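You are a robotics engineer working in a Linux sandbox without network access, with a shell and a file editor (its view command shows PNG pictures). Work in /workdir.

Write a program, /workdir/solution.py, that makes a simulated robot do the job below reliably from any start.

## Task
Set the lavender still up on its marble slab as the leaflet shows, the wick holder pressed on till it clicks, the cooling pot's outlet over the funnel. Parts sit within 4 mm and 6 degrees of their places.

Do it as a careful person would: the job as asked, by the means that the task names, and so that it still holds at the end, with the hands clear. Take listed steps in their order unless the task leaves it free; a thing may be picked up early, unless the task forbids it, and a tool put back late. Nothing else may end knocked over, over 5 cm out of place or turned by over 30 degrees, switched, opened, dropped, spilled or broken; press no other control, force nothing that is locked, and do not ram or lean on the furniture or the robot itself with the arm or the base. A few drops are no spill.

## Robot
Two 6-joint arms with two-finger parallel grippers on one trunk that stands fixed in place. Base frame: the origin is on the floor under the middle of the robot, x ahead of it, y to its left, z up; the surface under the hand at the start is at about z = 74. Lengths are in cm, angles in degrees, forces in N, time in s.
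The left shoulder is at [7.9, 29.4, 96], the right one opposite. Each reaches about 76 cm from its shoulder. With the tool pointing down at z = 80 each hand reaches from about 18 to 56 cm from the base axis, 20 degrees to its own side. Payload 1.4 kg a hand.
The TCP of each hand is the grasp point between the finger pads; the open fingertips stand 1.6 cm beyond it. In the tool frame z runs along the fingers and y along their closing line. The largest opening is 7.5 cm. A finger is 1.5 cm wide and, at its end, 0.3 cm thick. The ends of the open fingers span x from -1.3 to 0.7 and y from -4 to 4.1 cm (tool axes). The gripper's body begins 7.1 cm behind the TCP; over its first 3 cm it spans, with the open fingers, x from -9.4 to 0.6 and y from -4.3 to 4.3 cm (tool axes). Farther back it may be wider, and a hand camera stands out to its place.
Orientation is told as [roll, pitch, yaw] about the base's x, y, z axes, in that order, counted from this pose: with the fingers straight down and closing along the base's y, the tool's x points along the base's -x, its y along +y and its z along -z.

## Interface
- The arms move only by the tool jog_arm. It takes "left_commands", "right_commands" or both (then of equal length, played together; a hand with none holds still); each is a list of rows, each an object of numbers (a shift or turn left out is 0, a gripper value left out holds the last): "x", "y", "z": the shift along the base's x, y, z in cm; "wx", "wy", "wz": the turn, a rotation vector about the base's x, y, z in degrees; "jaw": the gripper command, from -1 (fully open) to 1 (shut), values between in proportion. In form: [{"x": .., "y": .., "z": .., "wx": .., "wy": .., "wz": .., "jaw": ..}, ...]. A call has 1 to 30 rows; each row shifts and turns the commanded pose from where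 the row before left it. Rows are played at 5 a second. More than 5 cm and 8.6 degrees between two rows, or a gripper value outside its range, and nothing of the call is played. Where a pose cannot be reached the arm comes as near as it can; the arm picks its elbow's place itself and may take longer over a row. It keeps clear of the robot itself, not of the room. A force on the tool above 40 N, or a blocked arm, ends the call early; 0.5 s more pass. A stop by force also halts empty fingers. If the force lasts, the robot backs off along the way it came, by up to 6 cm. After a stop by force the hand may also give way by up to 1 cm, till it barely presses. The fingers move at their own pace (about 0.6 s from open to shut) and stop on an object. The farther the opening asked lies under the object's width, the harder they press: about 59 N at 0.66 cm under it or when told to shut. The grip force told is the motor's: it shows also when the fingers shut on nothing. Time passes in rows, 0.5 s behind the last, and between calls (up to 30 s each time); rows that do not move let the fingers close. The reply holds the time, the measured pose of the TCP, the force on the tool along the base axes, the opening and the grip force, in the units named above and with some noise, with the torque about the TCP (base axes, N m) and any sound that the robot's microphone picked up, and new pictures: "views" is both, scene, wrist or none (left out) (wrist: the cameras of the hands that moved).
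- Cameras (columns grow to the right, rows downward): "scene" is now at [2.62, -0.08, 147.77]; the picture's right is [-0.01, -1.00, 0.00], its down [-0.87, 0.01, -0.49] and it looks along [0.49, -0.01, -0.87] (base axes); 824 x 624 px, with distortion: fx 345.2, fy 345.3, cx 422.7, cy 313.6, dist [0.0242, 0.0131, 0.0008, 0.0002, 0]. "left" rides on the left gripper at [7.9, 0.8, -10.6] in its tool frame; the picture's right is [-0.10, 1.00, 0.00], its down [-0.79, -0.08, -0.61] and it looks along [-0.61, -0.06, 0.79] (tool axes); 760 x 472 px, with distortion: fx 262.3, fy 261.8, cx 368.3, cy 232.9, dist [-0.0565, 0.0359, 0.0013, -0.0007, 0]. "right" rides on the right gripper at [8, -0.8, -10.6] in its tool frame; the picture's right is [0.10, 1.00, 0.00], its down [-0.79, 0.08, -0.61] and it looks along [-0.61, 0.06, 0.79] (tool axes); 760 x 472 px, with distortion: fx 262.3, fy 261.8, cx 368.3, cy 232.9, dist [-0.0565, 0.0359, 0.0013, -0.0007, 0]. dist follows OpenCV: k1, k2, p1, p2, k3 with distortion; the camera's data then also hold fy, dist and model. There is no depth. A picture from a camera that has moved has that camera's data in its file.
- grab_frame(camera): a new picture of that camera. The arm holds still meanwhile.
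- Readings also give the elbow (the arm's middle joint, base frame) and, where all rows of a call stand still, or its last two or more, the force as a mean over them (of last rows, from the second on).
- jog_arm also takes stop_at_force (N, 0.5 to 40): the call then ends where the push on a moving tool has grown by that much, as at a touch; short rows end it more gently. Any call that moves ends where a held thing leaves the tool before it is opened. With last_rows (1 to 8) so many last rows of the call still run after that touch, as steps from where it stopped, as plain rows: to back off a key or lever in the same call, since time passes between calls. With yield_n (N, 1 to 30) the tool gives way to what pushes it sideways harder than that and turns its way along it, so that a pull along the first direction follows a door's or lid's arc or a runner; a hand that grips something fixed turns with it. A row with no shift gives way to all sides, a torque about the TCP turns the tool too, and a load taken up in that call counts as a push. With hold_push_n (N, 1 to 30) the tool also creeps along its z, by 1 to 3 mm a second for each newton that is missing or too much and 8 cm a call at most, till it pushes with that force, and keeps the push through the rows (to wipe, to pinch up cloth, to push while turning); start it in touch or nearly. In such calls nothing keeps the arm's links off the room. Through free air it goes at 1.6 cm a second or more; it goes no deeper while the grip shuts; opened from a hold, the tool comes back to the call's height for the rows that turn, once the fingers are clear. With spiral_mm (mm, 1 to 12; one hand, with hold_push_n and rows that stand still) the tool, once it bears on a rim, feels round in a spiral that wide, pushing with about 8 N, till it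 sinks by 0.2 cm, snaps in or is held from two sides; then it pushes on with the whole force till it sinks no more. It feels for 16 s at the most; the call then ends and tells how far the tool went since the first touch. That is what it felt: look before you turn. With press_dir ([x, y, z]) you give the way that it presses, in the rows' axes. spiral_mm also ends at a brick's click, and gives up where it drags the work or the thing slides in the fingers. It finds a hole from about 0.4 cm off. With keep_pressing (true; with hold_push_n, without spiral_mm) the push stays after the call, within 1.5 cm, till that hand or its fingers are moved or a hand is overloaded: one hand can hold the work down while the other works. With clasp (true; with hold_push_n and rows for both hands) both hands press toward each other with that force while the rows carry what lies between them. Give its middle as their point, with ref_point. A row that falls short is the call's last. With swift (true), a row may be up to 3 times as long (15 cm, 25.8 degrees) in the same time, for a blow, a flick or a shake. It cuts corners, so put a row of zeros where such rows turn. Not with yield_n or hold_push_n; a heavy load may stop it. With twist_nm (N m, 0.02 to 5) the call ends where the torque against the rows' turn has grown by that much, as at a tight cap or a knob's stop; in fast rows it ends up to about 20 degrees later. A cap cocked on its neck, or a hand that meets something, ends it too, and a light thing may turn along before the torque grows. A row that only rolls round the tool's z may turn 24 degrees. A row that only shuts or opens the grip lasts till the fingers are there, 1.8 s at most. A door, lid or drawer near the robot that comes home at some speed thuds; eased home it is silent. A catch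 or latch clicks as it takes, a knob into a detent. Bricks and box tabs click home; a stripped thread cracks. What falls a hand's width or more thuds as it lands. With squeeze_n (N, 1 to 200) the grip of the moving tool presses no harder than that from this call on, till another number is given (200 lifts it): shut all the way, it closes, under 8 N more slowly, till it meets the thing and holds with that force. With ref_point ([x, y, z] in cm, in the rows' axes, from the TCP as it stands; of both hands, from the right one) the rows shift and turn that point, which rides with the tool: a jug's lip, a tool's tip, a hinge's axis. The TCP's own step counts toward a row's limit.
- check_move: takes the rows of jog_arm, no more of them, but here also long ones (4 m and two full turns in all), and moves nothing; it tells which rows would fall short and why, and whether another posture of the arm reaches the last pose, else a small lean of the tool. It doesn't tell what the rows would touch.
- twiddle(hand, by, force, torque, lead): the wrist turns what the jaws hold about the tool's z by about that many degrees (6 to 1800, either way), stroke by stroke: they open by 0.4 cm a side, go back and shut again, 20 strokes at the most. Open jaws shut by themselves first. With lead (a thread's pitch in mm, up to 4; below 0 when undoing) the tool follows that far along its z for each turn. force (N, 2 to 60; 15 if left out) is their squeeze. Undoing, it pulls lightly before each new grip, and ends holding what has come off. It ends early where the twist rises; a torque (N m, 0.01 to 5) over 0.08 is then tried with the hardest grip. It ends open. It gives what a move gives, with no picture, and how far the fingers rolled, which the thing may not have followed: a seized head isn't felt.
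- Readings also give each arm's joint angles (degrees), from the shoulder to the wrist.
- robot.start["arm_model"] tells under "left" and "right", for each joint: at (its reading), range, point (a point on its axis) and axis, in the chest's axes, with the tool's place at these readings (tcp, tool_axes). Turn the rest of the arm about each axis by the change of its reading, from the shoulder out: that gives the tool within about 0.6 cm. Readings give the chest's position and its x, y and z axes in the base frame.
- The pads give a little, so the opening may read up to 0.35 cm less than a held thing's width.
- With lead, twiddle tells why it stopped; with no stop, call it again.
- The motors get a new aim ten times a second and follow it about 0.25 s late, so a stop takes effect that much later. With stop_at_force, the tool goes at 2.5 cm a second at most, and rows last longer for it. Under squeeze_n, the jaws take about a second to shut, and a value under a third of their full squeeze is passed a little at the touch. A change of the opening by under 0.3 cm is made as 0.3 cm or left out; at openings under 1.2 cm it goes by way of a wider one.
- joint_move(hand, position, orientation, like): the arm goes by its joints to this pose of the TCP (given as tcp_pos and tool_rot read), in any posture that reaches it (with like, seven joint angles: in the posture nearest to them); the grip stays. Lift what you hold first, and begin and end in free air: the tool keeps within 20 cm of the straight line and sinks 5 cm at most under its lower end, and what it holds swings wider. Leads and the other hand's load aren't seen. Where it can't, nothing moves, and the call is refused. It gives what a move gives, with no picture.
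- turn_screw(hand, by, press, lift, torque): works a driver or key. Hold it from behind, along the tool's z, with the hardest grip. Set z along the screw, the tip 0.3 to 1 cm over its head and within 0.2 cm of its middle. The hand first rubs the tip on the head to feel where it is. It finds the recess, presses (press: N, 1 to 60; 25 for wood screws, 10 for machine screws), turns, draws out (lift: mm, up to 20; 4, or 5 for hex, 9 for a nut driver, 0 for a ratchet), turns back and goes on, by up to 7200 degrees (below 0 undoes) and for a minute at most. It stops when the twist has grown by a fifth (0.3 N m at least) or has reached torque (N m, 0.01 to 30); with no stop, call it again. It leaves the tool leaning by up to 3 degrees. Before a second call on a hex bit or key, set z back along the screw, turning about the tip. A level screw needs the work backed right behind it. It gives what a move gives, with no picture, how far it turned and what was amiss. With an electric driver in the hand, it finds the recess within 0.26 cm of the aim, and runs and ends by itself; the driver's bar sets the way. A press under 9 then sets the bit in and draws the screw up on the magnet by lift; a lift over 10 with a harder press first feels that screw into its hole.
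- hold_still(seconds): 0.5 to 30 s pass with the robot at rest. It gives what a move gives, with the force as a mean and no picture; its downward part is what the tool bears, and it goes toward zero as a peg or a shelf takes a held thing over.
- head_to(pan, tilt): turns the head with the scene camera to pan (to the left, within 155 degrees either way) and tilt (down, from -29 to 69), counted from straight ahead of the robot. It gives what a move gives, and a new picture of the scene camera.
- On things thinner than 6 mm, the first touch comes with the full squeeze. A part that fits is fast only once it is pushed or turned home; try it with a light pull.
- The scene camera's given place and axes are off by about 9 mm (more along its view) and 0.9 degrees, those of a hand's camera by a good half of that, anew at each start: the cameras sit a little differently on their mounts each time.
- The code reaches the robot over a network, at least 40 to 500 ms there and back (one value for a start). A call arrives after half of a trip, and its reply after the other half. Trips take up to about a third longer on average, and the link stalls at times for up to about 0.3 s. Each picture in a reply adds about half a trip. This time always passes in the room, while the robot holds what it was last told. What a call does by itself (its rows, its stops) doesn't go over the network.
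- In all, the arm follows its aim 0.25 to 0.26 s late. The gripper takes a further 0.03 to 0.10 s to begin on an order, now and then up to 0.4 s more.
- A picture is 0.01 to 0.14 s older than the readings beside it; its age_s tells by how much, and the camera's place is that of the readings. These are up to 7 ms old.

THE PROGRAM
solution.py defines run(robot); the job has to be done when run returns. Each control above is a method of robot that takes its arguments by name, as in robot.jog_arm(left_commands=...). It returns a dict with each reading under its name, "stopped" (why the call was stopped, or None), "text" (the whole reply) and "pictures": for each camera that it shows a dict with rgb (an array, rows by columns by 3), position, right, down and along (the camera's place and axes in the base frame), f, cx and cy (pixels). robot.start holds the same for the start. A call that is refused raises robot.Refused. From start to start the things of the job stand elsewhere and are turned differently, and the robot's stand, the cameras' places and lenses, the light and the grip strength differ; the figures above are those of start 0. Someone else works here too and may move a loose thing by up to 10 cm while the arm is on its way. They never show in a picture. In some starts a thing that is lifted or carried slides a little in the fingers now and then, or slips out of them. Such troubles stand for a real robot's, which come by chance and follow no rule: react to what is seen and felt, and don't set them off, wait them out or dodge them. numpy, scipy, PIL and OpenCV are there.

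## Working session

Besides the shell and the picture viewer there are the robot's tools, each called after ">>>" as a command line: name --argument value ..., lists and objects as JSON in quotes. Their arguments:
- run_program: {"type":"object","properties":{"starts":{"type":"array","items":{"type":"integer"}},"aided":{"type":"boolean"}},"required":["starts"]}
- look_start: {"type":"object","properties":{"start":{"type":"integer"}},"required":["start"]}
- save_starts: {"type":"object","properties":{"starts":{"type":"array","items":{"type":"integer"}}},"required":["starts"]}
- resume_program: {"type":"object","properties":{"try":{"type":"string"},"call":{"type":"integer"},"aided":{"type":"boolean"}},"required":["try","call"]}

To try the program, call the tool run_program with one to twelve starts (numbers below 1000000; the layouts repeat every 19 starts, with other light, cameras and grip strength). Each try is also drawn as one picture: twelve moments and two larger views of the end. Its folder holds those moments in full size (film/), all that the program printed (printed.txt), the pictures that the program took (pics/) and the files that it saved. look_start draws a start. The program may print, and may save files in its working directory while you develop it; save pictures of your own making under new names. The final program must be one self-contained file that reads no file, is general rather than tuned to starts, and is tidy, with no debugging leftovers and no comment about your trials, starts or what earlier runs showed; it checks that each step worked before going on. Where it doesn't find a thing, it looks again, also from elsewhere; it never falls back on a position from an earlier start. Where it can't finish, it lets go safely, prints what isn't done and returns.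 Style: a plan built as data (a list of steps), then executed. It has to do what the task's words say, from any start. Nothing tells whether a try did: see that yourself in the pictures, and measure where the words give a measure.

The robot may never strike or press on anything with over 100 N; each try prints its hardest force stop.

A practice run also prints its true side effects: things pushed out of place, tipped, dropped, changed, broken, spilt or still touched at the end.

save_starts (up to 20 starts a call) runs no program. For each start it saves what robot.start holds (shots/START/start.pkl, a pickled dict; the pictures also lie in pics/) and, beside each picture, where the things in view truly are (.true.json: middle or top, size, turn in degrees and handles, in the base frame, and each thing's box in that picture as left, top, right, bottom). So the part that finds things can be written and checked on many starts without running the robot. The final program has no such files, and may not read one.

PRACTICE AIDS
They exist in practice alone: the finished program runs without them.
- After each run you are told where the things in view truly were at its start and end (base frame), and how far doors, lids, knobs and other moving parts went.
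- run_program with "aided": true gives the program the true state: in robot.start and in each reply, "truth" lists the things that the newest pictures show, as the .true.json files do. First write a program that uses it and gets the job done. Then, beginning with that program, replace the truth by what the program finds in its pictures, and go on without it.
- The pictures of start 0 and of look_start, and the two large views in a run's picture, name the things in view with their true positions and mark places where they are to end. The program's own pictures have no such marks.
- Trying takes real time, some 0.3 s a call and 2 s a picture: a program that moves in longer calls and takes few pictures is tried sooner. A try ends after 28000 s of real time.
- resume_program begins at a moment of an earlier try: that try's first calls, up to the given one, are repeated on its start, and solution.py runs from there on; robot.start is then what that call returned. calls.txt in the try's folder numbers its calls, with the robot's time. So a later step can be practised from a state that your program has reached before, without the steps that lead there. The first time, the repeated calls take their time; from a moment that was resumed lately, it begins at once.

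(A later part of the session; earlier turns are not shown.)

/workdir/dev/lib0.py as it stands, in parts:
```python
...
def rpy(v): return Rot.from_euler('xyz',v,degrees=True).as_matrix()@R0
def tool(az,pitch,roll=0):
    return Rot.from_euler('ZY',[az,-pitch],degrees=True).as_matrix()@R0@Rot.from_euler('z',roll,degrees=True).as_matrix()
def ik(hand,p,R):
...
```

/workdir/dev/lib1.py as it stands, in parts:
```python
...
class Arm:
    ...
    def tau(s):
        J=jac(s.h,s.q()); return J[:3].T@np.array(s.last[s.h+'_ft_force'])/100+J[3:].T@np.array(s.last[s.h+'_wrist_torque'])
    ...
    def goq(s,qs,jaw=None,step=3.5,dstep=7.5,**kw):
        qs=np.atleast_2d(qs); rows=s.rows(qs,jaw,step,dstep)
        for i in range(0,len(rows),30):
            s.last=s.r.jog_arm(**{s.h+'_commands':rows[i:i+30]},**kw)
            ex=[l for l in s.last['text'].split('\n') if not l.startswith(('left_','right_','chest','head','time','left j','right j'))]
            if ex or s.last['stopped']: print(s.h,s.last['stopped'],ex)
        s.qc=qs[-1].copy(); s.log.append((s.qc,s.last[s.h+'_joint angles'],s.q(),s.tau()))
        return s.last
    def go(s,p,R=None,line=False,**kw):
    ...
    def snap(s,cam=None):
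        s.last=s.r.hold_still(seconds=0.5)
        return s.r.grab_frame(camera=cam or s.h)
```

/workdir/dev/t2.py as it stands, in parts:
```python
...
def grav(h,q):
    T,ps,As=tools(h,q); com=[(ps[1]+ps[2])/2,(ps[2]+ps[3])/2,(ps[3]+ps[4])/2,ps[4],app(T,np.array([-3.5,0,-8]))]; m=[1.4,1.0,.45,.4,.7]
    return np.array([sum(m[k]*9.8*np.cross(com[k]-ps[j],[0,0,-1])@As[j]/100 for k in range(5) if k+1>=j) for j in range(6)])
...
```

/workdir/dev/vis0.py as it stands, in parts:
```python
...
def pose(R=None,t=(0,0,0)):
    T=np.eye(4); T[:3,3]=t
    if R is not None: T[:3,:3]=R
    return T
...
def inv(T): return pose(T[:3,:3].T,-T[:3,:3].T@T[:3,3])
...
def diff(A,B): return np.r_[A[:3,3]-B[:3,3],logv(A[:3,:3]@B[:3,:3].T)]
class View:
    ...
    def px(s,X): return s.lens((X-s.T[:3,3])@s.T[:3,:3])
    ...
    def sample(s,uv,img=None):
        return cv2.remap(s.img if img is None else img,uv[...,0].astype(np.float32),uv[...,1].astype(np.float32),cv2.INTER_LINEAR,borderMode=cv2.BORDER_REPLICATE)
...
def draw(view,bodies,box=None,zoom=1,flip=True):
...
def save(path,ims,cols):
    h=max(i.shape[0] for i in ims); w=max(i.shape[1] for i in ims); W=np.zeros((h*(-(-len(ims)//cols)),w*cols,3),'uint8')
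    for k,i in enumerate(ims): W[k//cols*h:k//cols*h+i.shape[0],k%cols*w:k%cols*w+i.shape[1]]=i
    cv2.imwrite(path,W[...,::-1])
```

```bash
cd /workdir/dev; export OMP_NUM_THREADS=1 OPENBLAS_NUM_THREADS=1; cat > t3.py <<'E'
from lib1 import *
exec(open('t2.py').read().split('for r in')[0].split('D=pickle')[0]); exec('def tools'+open('t2.py').read().split('def tools')[1].split('for r in (0')[0])
for r in (0,3,10):
    T,log,sc,LL,RL=pickle.load(open(f'../runs/006_start{r}/log.pkl','rb'))
    for h,l in (('left',LL[:24]),('right',RL)):
        QC=np.array([x[0] for x in l]); Q=np.array([x[2] for x in l]); tau=np.array([x[3] for x in l]); d=np.diff(QC,axis=0); e=(QC-Q)[1:]; G=np.array([grav(h,q) for q in Q[1:]])
        o=[]
        for j in range(6):
            m=abs(d[:,j])>4; s=np.sign(d[m,j]); A=np.c_[s,np.ones(m.sum())]; c=np.linalg.lstsq(A,e[m,j],rcond=None)[0]
            o.append('%.2f%+.2f~%.2f k%.0f'%(*c,(e[m,j]-A@c).std(),-np.polyfit(np.radians(e[m,j]),tau[1:][m,j],1)[0]))
        print(r,h[0],' | '.join(o))
E
python3 t3.py
cd ..; cat > solution.py <<'E'
import sys; sys.path.insert(0,'/workdir/dev')
from lib1 import *
def run(robot):
    L=Arm(robot,'left'); Rr=Arm(robot,'right')
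    T={t['name']:t for t in robot.start['truth']}
    c=np.array(T['marble slab']['centre']); out={}; rng=np.random.default_rng(1)
    mode={42:'pics',47:'fine',46:'press'}[int(c[0])]
    def rec(key,A,*extra): out.setdefault(key,[]).append((A.qc.copy(),{k:v for k,v in A.last.items() if k not in('truth','pictures')},*extra))
    if mode=='pics':
        for A,s in ((L,1),(Rr,-1)):
            A.go([48,30*s,108],tool(0,80))
            for jaw in (-1,-.4,.3,1):
                A.goq([A.qc]*4,jaw=jaw); r=robot.grab_frame(camera=A.h); rec('jaw'+A.h,A,r['pictures'][A.h])
            A.goq([A.qc]*4,jaw=-1)
        Rr.go([36,-22,100],tool(80,30))
        for az,p in ((0,0),(-85,0),(0,60)):
            L.go([38,10,97],tool(az,p)); r=Rr.snap(); Rr.last=L.last=r=robot.jog_arm(right_commands=[{'x':0}],views='both'); rec('out',L,r['pictures'])
    if mode=='fine':
        A=L; A.go([42,20,92],tool(-15,15)); q0=A.qc.copy()
        for d in [.15]*30+[-.15]*30: A.goq(A.qc+d); rec('steps',A)
        for k in range(16):
            q=q0+rng.uniform(-2,2,6); amp=np.array([.55,1.3,1.2,1.2,1.1,1.])
            f=[1.5,-1.3,1.15,-1,.9,-.8,.6,-.4,0] if k%2 else [1.5,1.5,-1.3,-1.3,1.1,1.1,-.9,-.9,.7,.7,-.5,-.5,0]
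            A.goq([q+a*amp for a in f]); rec('dither',A)
        for k in range(14):
            s=rng.choice([-1,1],6); A.goq(q0-3*s); A.goq([q0+s*x for x in np.linspace(-2,1,2 if k%2 else 8)]); rec('approach',A,s)
        r=robot.hold_still(seconds=3); A.last=r; rec('approach',A,s)
    if mode=='press':
        A=Rr; A.go([40,-14,95],tool(20,0),jaw=1); p=np.r_[c[0]-5,c[1]-5,82.]
        A.go(p,tool(20,0),line=True); rec('press',A); q=A.qc.copy()
        rows=A.rows([ik(A.h,p-[0,0,k*.5],tool(20,0)) for k in range(1,21)])
        A.last=robot.jog_arm(right_commands=rows,stop_at_force=6); rec('press',A)
        A.last=robot.hold_still(seconds=1); rec('press',A)
        for k in range(6): A.last=robot.jog_arm(right_commands=[{'z':-.5},{},{},{}]); rec('press',A)
        A.last=robot.jog_arm(right_commands=[{'z':1}]*8); rec('press',A)
        A.last=robot.jog_arm(right_commands=[{'z':-.5}]*20,stop_at_force=3); rec('press',A)
        A.last=robot.jog_arm(right_commands=[{}]*25,hold_push_n=25); rec('press',A)
        A.last=robot.hold_still(seconds=1); rec('press',A)
        A.last=robot.jog_arm(right_commands=[{'z':1}]*6); rec('press',A)
    pickle.dump((T,out),open('log.pkl','wb'))
E
```

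```text
0 l 0.18-0.21~0.10 k8 | 1.82-0.17~0.38 k-21 | 1.29-0.42~0.49 k71 | 1.89+0.23~0.58 k-36 | 1.35-0.04~0.26 k-0 | 1.81-0.23~0.58 k1
0 r 0.31+0.01~0.13 k21 | 1.72-0.23~0.32 k-23 | 1.29-0.18~0.51 k73 | 1.79+0.12~0.71 k-30 | 1.76-0.02~0.31 k1 | 2.19-0.04~0.62 k1
3 l 0.39-0.12~0.16 k11 | 1.93-0.14~0.35 k-21 | 1.48-0.46~0.36 k73 | 1.95+0.27~0.52 k-38 | 1.66-0.03~0.14 k-1 | 2.17-0.14~0.53 k1
3 r 0.23-0.05~0.15 k28 | 1.65-0.16~0.36 k-28 | 1.24-0.30~0.25 k88 | 1.83+0.15~0.53 k-40 | 1.69-0.13~0.33 k-0 | 2.13-0.11~0.66 k2
10 l 0.23-0.06~0.12 k13 | 1.88-0.21~0.49 k-25 | 1.15-0.19~0.86 k63 | 2.25+0.11~0.72 k-36 | 1.63+0.06~0.28 k1 | 2.07+0.03~0.52 k1
10 r 0.32-0.10~0.23 k16 | 1.68-0.09~0.39 k-20 | 1.21-0.19~0.52 k66 | 1.61-0.11~0.52 k-30 | 1.41-0.03~0.40 k-0 | 1.94-0.13~0.57 k2
```

>>> run_program --starts '[0,3,10]' --aided true

```text
start 0: the program ran to its end; ended at 48 s after 33 calls; force stops 0; side effects: none; picture: runs/007_start0/film.png
truly, at the start (base frame, cm): marble slab middle [42.3, -1.5, 75.0], turned -89.0 degrees; spirit burner middle [42.2, 45.5, 75.6], turned 84.0 degrees; iron trivet middle [46.1, 26.9, 76.9], turned 87.0 degrees; copper boiler middle [30.5, 38.3, 77.7], turned 32.0 degrees; copper column middle [34.1, 22.7, 76.8], turned 107.0 degrees; lavender sieve middle [56.4, 23.6, 77.0], turned 87.0 degrees; onion dome middle [57.9, 7.6, 77.3], turned 147.0 degrees; scent flask middle [33.2, -25.2, 76.5], turned -1.0 degrees; little funnel middle [30.2, -19.0, 75.4], turned 141.0 degrees; walnut pedestal middle [53.9, -3.6, 77.5], turned 4.0 degrees; cooling pot middle [44.4, -38.0, 77.7], turned 66.0 degrees; cooling coil middle [33.5, -42.2, 79.2], turned -99.0 degrees; swan neck pipe middle [58.8, -37.1, 79.4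], turned -89.0 degrees; still thermometer middle [60.8, -22.9, 75.1], turned 95.0 degrees; wick holder middle [32.1, 12.2, 74.9], turned -21.0 degrees; pipe holder middle [56.3, -37.2, 77.2], turned -89.0 degrees
truly, at the end (base frame, cm): marble slab middle [42.3, -1.5, 75.0], turned -89.0 degrees; spirit burner middle [42.2, 45.5, 75.6], turned 84.0 degrees; iron trivet middle [46.1, 26.9, 76.9], turned 87.0 degrees; copper boiler middle [30.5, 38.3, 77.7], turned 32.0 degrees; copper column middle [34.1, 22.7, 76.8], turned 107.0 degrees; lavender sieve middle [56.4, 23.6, 77.0], turned 87.0 degrees; onion dome middle [57.9, 7.6, 77.3], turned 147.0 degrees; scent flask middle [33.2, -25.2, 76.5], turned -1.0 degrees; little funnel middle [30.2, -19.0, 75.4], turned 141.0 degrees; walnut pedestal middle [53.9, -3.6, 77.5], turned 4.0 degrees; cooling pot middle [44.4, -38.0, 77.7], turned 66.0 degrees; cooling coil middle [33.5, -42.2, 79.2], turned -99.0 degrees; swan neck pipe middle [58.8, -37.1, 79.4], turned -89.0 degrees; still thermometer middle [60.8, -22.9, 75.1], turned 95.0 degrees; wick holder middle [32.1, 12.2, 74.9], turned -21.0 degrees; pipe holder middle [56.3, -37.2, 77.2], turned -89.0 degrees

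start 3: the program ran to its end; ended at 186 s after 106 calls; force stops 0; side effects: none; picture: runs/007_start3/film.png
truly, at the start (base frame, cm): marble slab middle [47.2, 3.2, 75.0], turned 5.0 degrees; spirit burner middle [62.1, 17.9, 75.6], turned 169.0 degrees; iron trivet middle [37.4, 17.8, 76.9], turned 90.0 degrees; copper boiler middle [51.7, 19.3, 77.7], turned -109.0 degrees; copper column middle [35.8, 30.6, 76.8], turned 55.0 degrees; lavender sieve middle [46.2, 47.9, 77.0], turned -63.0 degrees; onion dome middle [63.0, 31.7, 77.3], turned -84.0 degrees; scent flask middle [54.6, -17.0, 76.5], turned -62.0 degrees; little funnel middle [48.7, -52.3, 75.4], turned -66.0 degrees; walnut pedestal middle [37.8, -25.3, 77.5], turned -84.0 degrees; cooling pot middle [49.2, -32.7, 77.7], turned -94.0 degrees; cooling coil middle [38.7, -40.5, 79.2], turned -3.0 degrees; swan neck pipe middle [66.7, -40.7, 79.4], turned -104.0 degrees; still thermometer middle [60.4, -24.2, 75.1], turned -75.0 degrees; wick holder middle [47.7, 33.7, 74.9], turned -63.0 degrees
truly, at the end (base frame, cm): marble slab middle [47.2, 3.2, 75.0], turned 5.0 degrees; spirit burner middle [62.1, 17.9, 75.6], turned 169.0 degrees; iron trivet middle [37.4, 17.8, 76.9], turned 90.0 degrees; copper boiler middle [51.7, 19.3, 77.7], turned -109.0 degrees; copper column middle [35.8, 30.6, 76.8], turned 55.0 degrees; lavender sieve middle [46.2, 47.9, 77.0], turned -63.0 degrees; onion dome middle [63.0, 31.7, 77.3], turned -84.0 degrees; scent flask middle [54.6, -17.0, 76.5], turned -62.0 degrees; little funnel middle [48.7, -52.3, 75.4], turned -66.0 degrees; walnut pedestal middle [37.8, -25.3, 77.5], turned -84.0 degrees; cooling pot middle [49.2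, -32.7, 77.7], turned -94.0 degrees; cooling coil middle [38.7, -40.5, 79.2], turned -3.0 degrees; swan neck pipe middle [66.7, -40.7, 79.4], turned -104.0 degrees; still thermometer middle [60.4, -24.2, 75.1], turned -75.0 degrees; wick holder middle [47.7, 33.7, 74.9], turned -63.0 degrees; leaflet middle [81.5, 1.5, 87.3], turned -87.0 degrees

start 10: the program ran to its end; ended at 34 s after 15 calls; force stops 0; side effects: none; picture: runs/007_start10/film.png
truly, at the start (base frame, cm): marble slab middle [46.1, -13.7, 75.0], turned -87.0 degrees; spirit burner middle [43.3, 40.5, 75.6], turned -68.0 degrees; iron trivet middle [44.1, 14.3, 76.9], turned 82.0 degrees; copper boiler middle [56.3, 14.7, 77.7], turned -88.0 degrees; copper column middle [67.9, 27.1, 76.8], turned 163.0 degrees; lavender sieve middle [33.0, 22.7, 77.0], turned 168.0 degrees; onion dome middle [55.5, 26.1, 77.3], turned 91.0 degrees; scent flask middle [42.3, -37.6, 76.5], turned -73.0 degrees; little funnel middle [50.5, -37.7, 75.4], turned -24.0 degrees; walnut pedestal middle [33.2, -23.1, 77.5], turned -175.0 degrees; cooling pot middle [61.5, -18.0, 77.7], turned 68.0 degrees; cooling coil middle [36.3, -53.1, 79.2], turned -56.0 degrees; swan neck pipe middle [63.5, -43.0, 79.4], turned -90.0 degrees; still thermometer middle [76.6, -38.8, 75.1], turned 100.0 degrees; wick holder middle [61.1, 0.0, 74.9], turned -10.0 degrees; pipe holder middle [61.0, -43.0, 77.2], turned -90.0 degrees
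truly, at the end (base frame, cm): marble slab middle [46.1, -13.7, 75.0], turned -87.0 degrees; spirit burner middle [43.3, 40.5, 75.6], turned -68.0 degrees; iron trivet middle [44.1, 14.3, 76.9], turned 82.0 degrees; copper boiler middle [56.3, 14.7, 77.7], turned -88.0 degrees; copper column middle [67.9, 27.1, 76.8], turned 163.0 degrees; lavender sieve middle [33.0, 22.7, 77.0], turned 168.0 degrees; onion dome middle [55.5, 26.1, 77.3], turned 91.0 degrees; scent flask middle [42.3, -37.6, 76.5], turned -73.0 degrees; little funnel middle [50.5, -37.7, 75.4], turned -24.0 degrees; walnut pedestal middle [33.2, -23.1, 77.5], turned -175.0 degrees; cooling pot middle [61.5, -18.0, 77.7], turned 68.0 degrees; cooling coil middle [36.3, -53.1, 79.2], turned -56.0 degrees; swan neck pipe middle [63.5, -43.0, 79.4], turned -90.0 degrees; still thermometer middle [76.6, -38.8, 75.1], turned 100.0 degrees; wick holder middle [61.1, 0.0, 74.9], turned -10.0 degrees; pipe holder middle [61.0, -43.0, 77.2], turned -90.0 degrees
```

```bash
cd /workdir/runs; for r in 007*; do ls -l --time-style=full-iso $r | awk '{print substr($7,1,8),$9}' | tr '\n' ' '; echo; done
```

```text
  00:00:00 calls.txt 10:02:39 film 00:00:00 film.png 10:02:24 log.pkl 10:02:24 pics 10:00:11 printed.txt 10:00:10 solution.py 
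  00:00:00 calls.txt 10:02:33 film 00:00:00 film.png 10:01:55 log.pkl 10:00:11 pics 10:00:11 printed.txt 10:00:10 solution.py 
  00:00:00 calls.txt 10:07:49 film 00:00:00 film.png 10:07:31 log.pkl 10:00:10 pics 10:00:10 printed.txt 10:00:10 solution.py 
```

```bash
cd /workdir/dev; cat ../runs/007_start10/calls.txt | tr '\n' ';'; cat > t.py <<'E'
from lib1 import *
from vis0 import save
T,out=pickle.load(open('../runs/007_start10/log.pkl','rb'))
for qc,r in out['press']:
    ex=[l for l in r['text'].split('\n') if not l.startswith(('left_','right_','chest','head','time','left j','right j'))]
    print(r['time'],r['right_tcp_pos'],r['right_tool_rot'],r['right_ft_force'],r['right_wrist_torque'],r['right_joint angles'],r['stopped'],ex)
T,out=pickle.load(open('../runs/007_start3/log.pkl','rb'))
J=lambda r:np.delete(r['left_joint angles'],2)
e=np.array([qc-J(r) for qc,r in out['steps']]); Q=np.array([J(r) for qc,r in out['steps']])
for j in range(6): print(' '.join('%d'%round(x*10) for x in (Q[:,j]-Q[0,j])))
e=np.array([qc-J(r) for qc,r in out['dither']]); print('dither',e[::2].mean(0),e[::2].std(0),e[1::2].mean(0),e[1::2].std(0))
e=np.array([(qc-J(r))*s for qc,r,s in out['approach']]); print('approach slow',e[:14:2].mean(0),e[:14:2].std(0),'fast',e[1:14:2].mean(0),e[1:14:2].std(0),e[-2:])
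T,out=pickle.load(open('../runs/007_start0/log.pkl','rb'))
ims=[x[2]['right']['rgb'][::-1,::-1] for x in out['out']]+[out['out'][1][2]['scene']['rgb'][60:532,30:790]]+[out['jawleft'][i][2]['rgb'] for i in (1,3)]
save('../pics/a.png',[(255*(i/255)**.6).astype('uint8') for i in ims],2)
E
python3 t.py
```

```text
1 3.7 s jog_arm;2 5.7 s jog_arm;3 9.5 s jog_arm;4 11.1 s hold_still;5 12.4 s jog_arm;6 13.8 s jog_arm;7 15.2 s jog_arm;8 16.6 s jog_arm;9 18.0 s jog_arm;10 19.4 s jog_arm;11 21.6 s jog_arm;12 25.2 s jog_arm;13 30.8 s jog_arm;14 32.3 s hold_still;15 34.1 s jog_arm;5.7 [41.14, -18.56, 83.08] [0.3, -0.2, 19.4] [-0.3, 0.6, 2.1] [-0.03, 0.09, -0.03] [18.0, 37.4, 0.0, 89.4, 53.0, 89.7, -1.3] None []
9.5 [41.64, -18.3, 77.05] [0.3, -1.3, 19.7] [-0.3, 1.4, 1.2] [-0.03, -0.05, 0.04] [18.2, 43.9, 0.0, 93.2, 41.6, 89.6, -1.5] stopped in row 16 (right hand): the force on the tool changed by as much as was asked; the commanded pose now lies on the row's line, as far along as the tool got ["stopped in row 16 (right hand): the force on the tool changed by as much as was asked; the commanded pose now lies on the row's line, as far along as the tool got"]
11.1 [41.64, -18.3, 77.06] [0.3, -1.3, 19.7] [0.4, -0.2, 0.7] [0.02, -0.05, -0.01] [18.2, 43.8, 0.0, 93.2, 41.6, 89.6, -1.5] None []
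12.4 [41.64, -18.29, 77.05] [0.3, -1.3, 19.7] [-1.3, -0.4, 2.7] [0.01, 0.01, 0.01] [18.2, 43.9, 0.0, 93.2, 41.6, 89.6, -1.5] None []
13.8 [41.65, -18.33, 77.03] [0.3, -1.3, 19.6] [-1.9, -0.8, 4.2] [-0.03, 0.0, 0.0] [18.1, 43.9, 0.0, 93.2, 41.6, 89.6, -1.5] None []
15.2 [41.64, -18.33, 77.02] [0.3, -1.3, 19.6] [-0.4, -0.6, 6.7] [-0.01, 0.05, -0.03] [18.1, 43.9, 0.0, 93.2, 41.6, 89.6, -1.5] None []
16.6 [41.64, -18.32, 77.0] [0.3, -1.3, 19.6] [-1.3, -0.6, 9.2] [-0.02, 0.08, -0.02] [18.1, 43.9, 0.0, 93.3, 41.6, 89.6, -1.5] None []
18.0 [41.64, -18.31, 76.98] [0.3, -1.3, 19.6] [-3.9, -1.4, 11.1] [0.0, -0.01, 0.01] [18.2, 44.0, 0.0, 93.2, 41.6, 89.6, -1.5] None []
19.4 [41.64, -18.32, 76.97] [0.3, -1.3, 19.6] [-2.5, -0.6, 13.2] [-0.02, 0.04, -0.01] [18.2, 44.0, 0.0, 93.2, 41.5, 89.6, -1.5] None []
21.6 [40.98, -18.59, 80.45] [0.4, 0.6, 19.6] [-0.1, -1.1, -2.9] [0.02, 0.0, -0.01] [18.1, 40.3, 0.0, 91.0, 49.3, 89.6, -1.5] None []
25.2 [42.04, -18.19, 77.04] [0.3, -2.3, 19.6] [-0.6, -0.2, 1.5] [-0.02, -0.08, 0.02] [18.2, 43.8, 0.0, 93.2, 40.7, 89.6, -1.5] stopped in row 15 (right hand): the force on the tool changed by as much as was asked; the commanded pose now lies on the row's line, as far along as the tool got ["stopped in row 15 (right hand): the force on the tool changed by as much as was asked; the commanded pose now lies on the row's line, as far along as the tool got"]
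30.8 [42.06, -18.17, 76.92] [0.4, -1.5, 19.6] [-5.2, -1.6, 25.7] [0.0, 0.03, 0.01] [18.2, 44.7, 0.0, 92.1, 41.7, 89.6, -1.4] None []
32.3 [42.06, -18.17, 76.92] [0.4, -1.5, 19.6] [-5.3, -2.5, 26.0] [0.0, -0.01, 0.0] [18.2, 44.7, 0.0, 92.1, 41.8, 89.6, -1.4] None []
34.1 [42.09, -18.09, 77.07] [0.4, -1.6, 19.7] [2.7, 1.3, 0.4] [0.0, -0.06, -0.01] [18.2, 44.5, 0.0, 92.0, 41.9, 89.6, -1.5] None []
0 1 1 4 4 4 6 7 9 10 11 14 16 16 16 19 20 20 22 26 27 27 32 32 33 35 36 40 42 42 42 42 42 42 40 39 39 38 38 38 37 35 31 31 29 29 27 25 23 23 20 20 17 16 15 11 10 10 8 7
0 1 3 4 5 6 8 8 11 12 13 15 15 18 20 20 23 26 27 27 30 33 34 34 35 36 38 40 43 43 44 44 44 44 44 44 44 44 44 44 43 43 43 43 43 43 42 42 42 42 41 41 41 40 39 37 34 33 32 31
0 0 0 0 0 0 1 1 3 4 5 8 9 9 10 13 13 15 16 17 18 19 23 24 25 26 28 28 29 33 33 33 33 33 33 32 32 32 32 32 31 31 31 30 28 23 23 22 21 20 18 16 15 14 12 12 11 11 8 6
0 0 0 0 0 0 0 0 1 0 1 1 1 3 5 6 7 8 9 10 13 14 15 18 18 19 20 23 26 26 28 28 27 27 27 27 27 27 26 26 26 26 26 26 24 23 23 22 21 20 19 17 17 14 12 9 7 5 4 4
0 1 0 1 1 1 1 1 2 2 2 4 5 6 6 8 9 10 11 16 17 17 21 22 22 26 26 28 30 30 31 31 31 31 31 31 30 31 30 30 30 30 29 29 29 29 28 28 24 23 20 20 18 17 16 14 12 11 9 8
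0 5 5 8 8 9 11 11 12 13 17 18 19 19 23 24 24 24 25 29 31 31 33 34 35 36 38 41 43 45 44 44 44 44 44 44 44 44 43 44 43 43 43 42 41 41 40 39 38 34 32 32 30 29 26 24 24 22 20 19
dither [-0.02 -0.15 -0.33 -0.01 -0.08 -0.05] [0.05 0.12 0.26 0.14 0.12 0.1 ] [-0.04 -0.33 -0.16 -0.07  0.05 -0.07] [0.12 0.31 0.15 0.14 0.39 0.27]
approach slow [0.57 1.51 1.27 1.16 1.23 1.01] [0.08 0.24 0.33 0.15 0.08 0.06] fast [0.32 1.83 1.   1.39 1.33 1.13] [0.2  0.41 0.23 0.19 0.14 0.07] [[0.42 1.2  0.6  1.41 1.16 1.11]
 [0.42 1.2  0.5  1.21 0.96 0.91]]
```

View /workdir/pics/a.png

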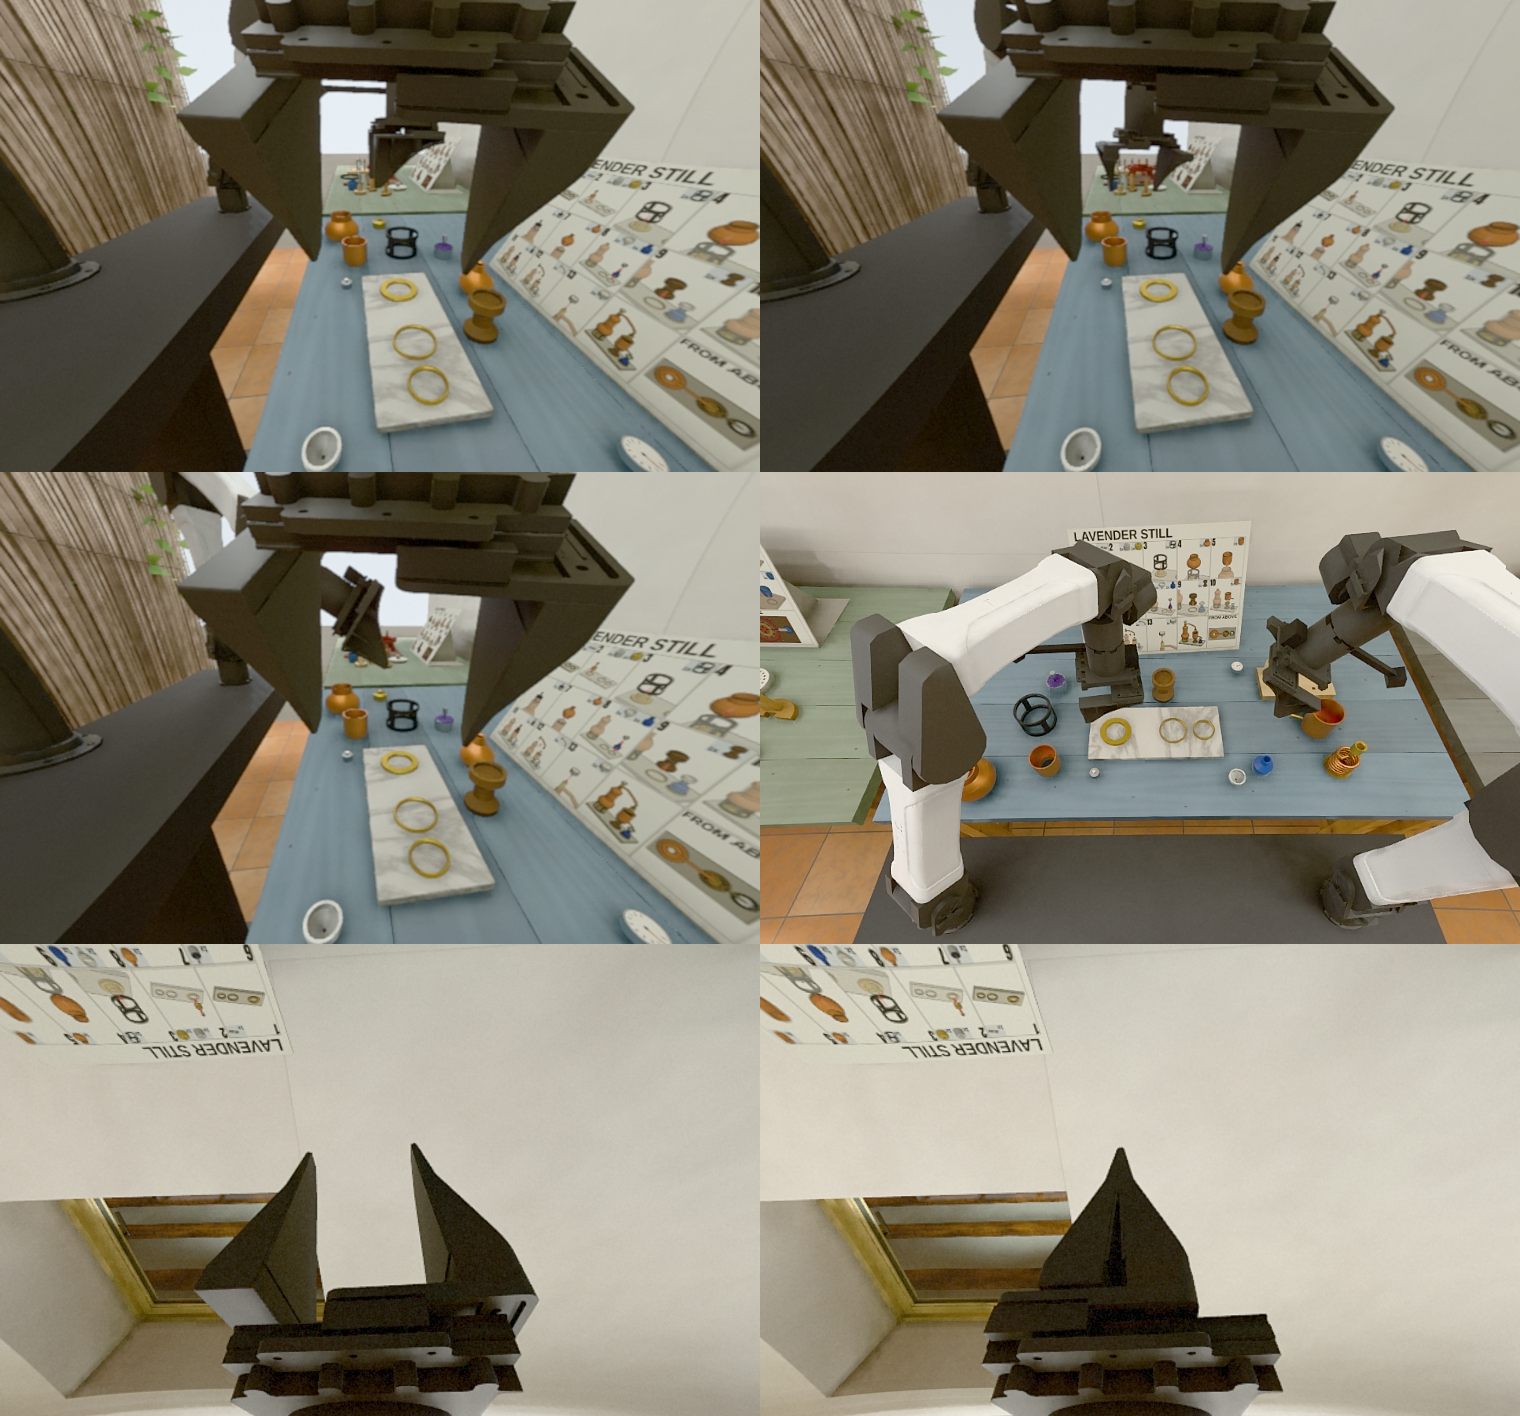

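```bash
cd /workdir/dev; export OMP_NUM_THREADS=1 OPENBLAS_NUM_THREADS=1; cat > t.py <<'E'
from lib1 import *
from vis0 import *
T,out=pickle.load(open('../runs/007_start0/log.pkl','rb'))
for h in ('left','right'):
    V=[]
    for qc,r,pic in out['jaw'+h]:
        v=View(pic); Tt=pose(rpy(r[h+'_tool_rot']),r[h+'_tcp_pos']); v.T=inv(Tt)@v.T0; V.append((v,r[h+'_gripper_width']))
    print(h,[w for v,w in V],V[0][0].T.round(3).tolist())
    C=V[0][0].T[:3,3]
    for ang in [*np.arange(30,36,.5),*np.arange(36,75,2.)]:
        d=np.array([-np.sin(np.radians(ang)),0,np.cos(np.radians(ang))]); t=np.arange(-1.2,1.2,.001); E=[]
        for v,w in V[:3]:
            uv=v.px(C+d*10+t[:,None]*[0,10,0]); g=v.sample(uv[None],v.rgb.astype('float32'))[0].max(1); m=g<(np.percentile(g,95)*.5+15)
            e=t[1:][np.diff(m.astype(int))!=0]; e=e[abs(e)<.95]
            E.append(e)
        if all(len(e)==4 for e in E):
            E=np.array(E); w=np.array([w for v,w in V[:3]])/2; o=[]
            for k,s in enumerate((-1,-1,1,1)):
                # C_y + t*D = y0 + s*w
                a=np.linalg.lstsq(np.c_[E[:,k],-np.ones(3)],s*w-C[1],rcond=None)[0]; P=C+d*a[0]; o.append('(%5.2f %5.2f %5.2f)'%(P[0],a[1],P[2]))
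            print(ang,*o)
qc,r,P=out['out'][0]
ims=[draw(View(out['out'][k][2]['right']),[],(300,250,470,400),3) for k in (0,1,2)]
v=View(out['jawleft'][0][2]); ims+=[draw(v,[],(200,190,370,390),3,False),draw(v,[],(400,190,570,390),3,False),draw(View(out['out'][1][2]['scene']),[],(570,120,740,290),3,False)]
save('../pics/a.png',ims,3)
E
python3 t.py
```

```text
left [7.5, 5.3, 2.6, 0.0] [[-0.097, -0.787, -0.61, 8.007], [0.995, -0.075, -0.061, 0.792], [0.002, -0.613, 0.79, -10.544], [0.0, 0.0, 0.0, 1.0]]
31.5 ( 0.98 -0.57  0.92) ( 0.73 -0.33  1.32) ( 0.60 -0.34  1.54) ( 0.77 -0.04  1.26)
32.0 ( 0.92 -0.63  0.80) ( 0.59 -0.33  1.32) ( 0.50 -0.36  1.47) ( 0.79  0.00  1.00)
32.5 ( 0.97 -0.65  0.50) ( 0.44 -0.32  1.33) ( 0.26 -0.34  1.61) ( 0.81  0.04  0.75)
33.0 ( 0.92 -0.72  0.37) ( 0.30 -0.33  1.33) ( 0.15 -0.34  1.55) ( 0.75  0.09  0.62)
33.5 ( 0.93 -0.75  0.14) ( 0.10 -0.35  1.40) (-0.05 -0.33  1.62) ( 0.81  0.11  0.33)
34.0 ( 0.91 -0.79 -0.03) ( 0.00 -0.33  1.32) (-0.20 -0.33  1.63) ( 0.83  0.14  0.09)
34.5 ( 0.93 -0.81 -0.25) (-0.21 -0.36  1.40) (-0.26 -0.34  1.48) ( 0.78  0.19 -0.02)
35.0 ( 0.95 -0.83 -0.47) (-0.25 -0.33  1.25) (-0.41 -0.34  1.48) ( 0.80  0.23 -0.25)
35.5 ( 0.93 -0.88 -0.63) (-0.36 -0.33  1.18) (-0.52 -0.34  1.40) ( 0.78  0.26 -0.42)
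36.0 ( 0.92 -0.92 -0.79) (-0.40 -0.31  1.03) (-0.67 -0.32  1.40) ( 0.77  0.30 -0.58)
38.0 ( 0.93 -1.04 -1.49) (-0.86 -0.36  0.81) (-1.08 -0.31  1.09) ( 0.82  0.42 -1.35)
right [7.5, 5.3, 2.6, 0.0] [[0.098, -0.787, -0.609, 8.017], [0.995, 0.079, 0.058, -0.631], [0.002, -0.612, 0.791, -10.732], [0.0, 0.0, 0.0, 1.0]]
31.5 ( 1.02 -0.15  0.68) ( 0.99  0.19  0.74) ( 0.98  0.19  0.75) ( 1.02  0.55  0.68)
32.0 ( 1.04 -0.18  0.43) ( 0.84  0.18  0.75) ( 0.80  0.21  0.81) ( 1.04  0.59  0.44)
32.5 ( 1.06 -0.22  0.19) ( 0.71  0.18  0.74) ( 0.66  0.22  0.81) ( 1.02  0.63  0.25)
33.0 ( 1.04 -0.26  0.02) ( 0.52  0.17  0.81) ( 0.56  0.19  0.74) ( 1.04  0.66  0.02)
33.5 ( 1.05 -0.29 -0.21) ( 0.38  0.17  0.81) ( 0.38  0.21  0.81) ( 1.05  0.69 -0.21)
34.0 ( 1.03 -0.34 -0.38) ( 0.19  0.16  0.87) ( 0.23  0.22  0.81) ( 1.06  0.72 -0.42)
34.5 ( 1.01 -0.38 -0.54) ( 0.05  0.16  0.87) ( 0.13  0.20  0.74) ( 1.05  0.76 -0.59)
35.0 ( 1.03 -0.41 -0.75) (-0.05  0.17  0.79) (-0.02  0.21  0.74) ( 1.09  0.77 -0.84)
35.5 ( 1.01 -0.45 -0.92) (-0.11  0.18  0.66) (-0.07  0.20  0.60) ( 1.08  0.81 -1.01)
36.0 ( 1.03 -0.47 -1.12) (-0.16  0.18  0.52) (-0.21  0.22  0.60) ( 1.03  0.88 -1.11)
38.0 ( 1.07 -0.59 -1.84) (-0.60  0.16  0.29) (-0.51  0.20  0.18) ( 1.04  1.00 -1.80)
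40.0 ( 1.05 -0.84 -2.44) (-0.87  0.17 -0.14) (-0.88  0.22 -0.13) ( 1.02  1.26 -2.39)
72.0 (-68.07 -41.21 13.99) ( 6.48  2.27 -10.23) ( 9.26 -3.69 -11.14) (14.30 -8.20 -12.77)
```

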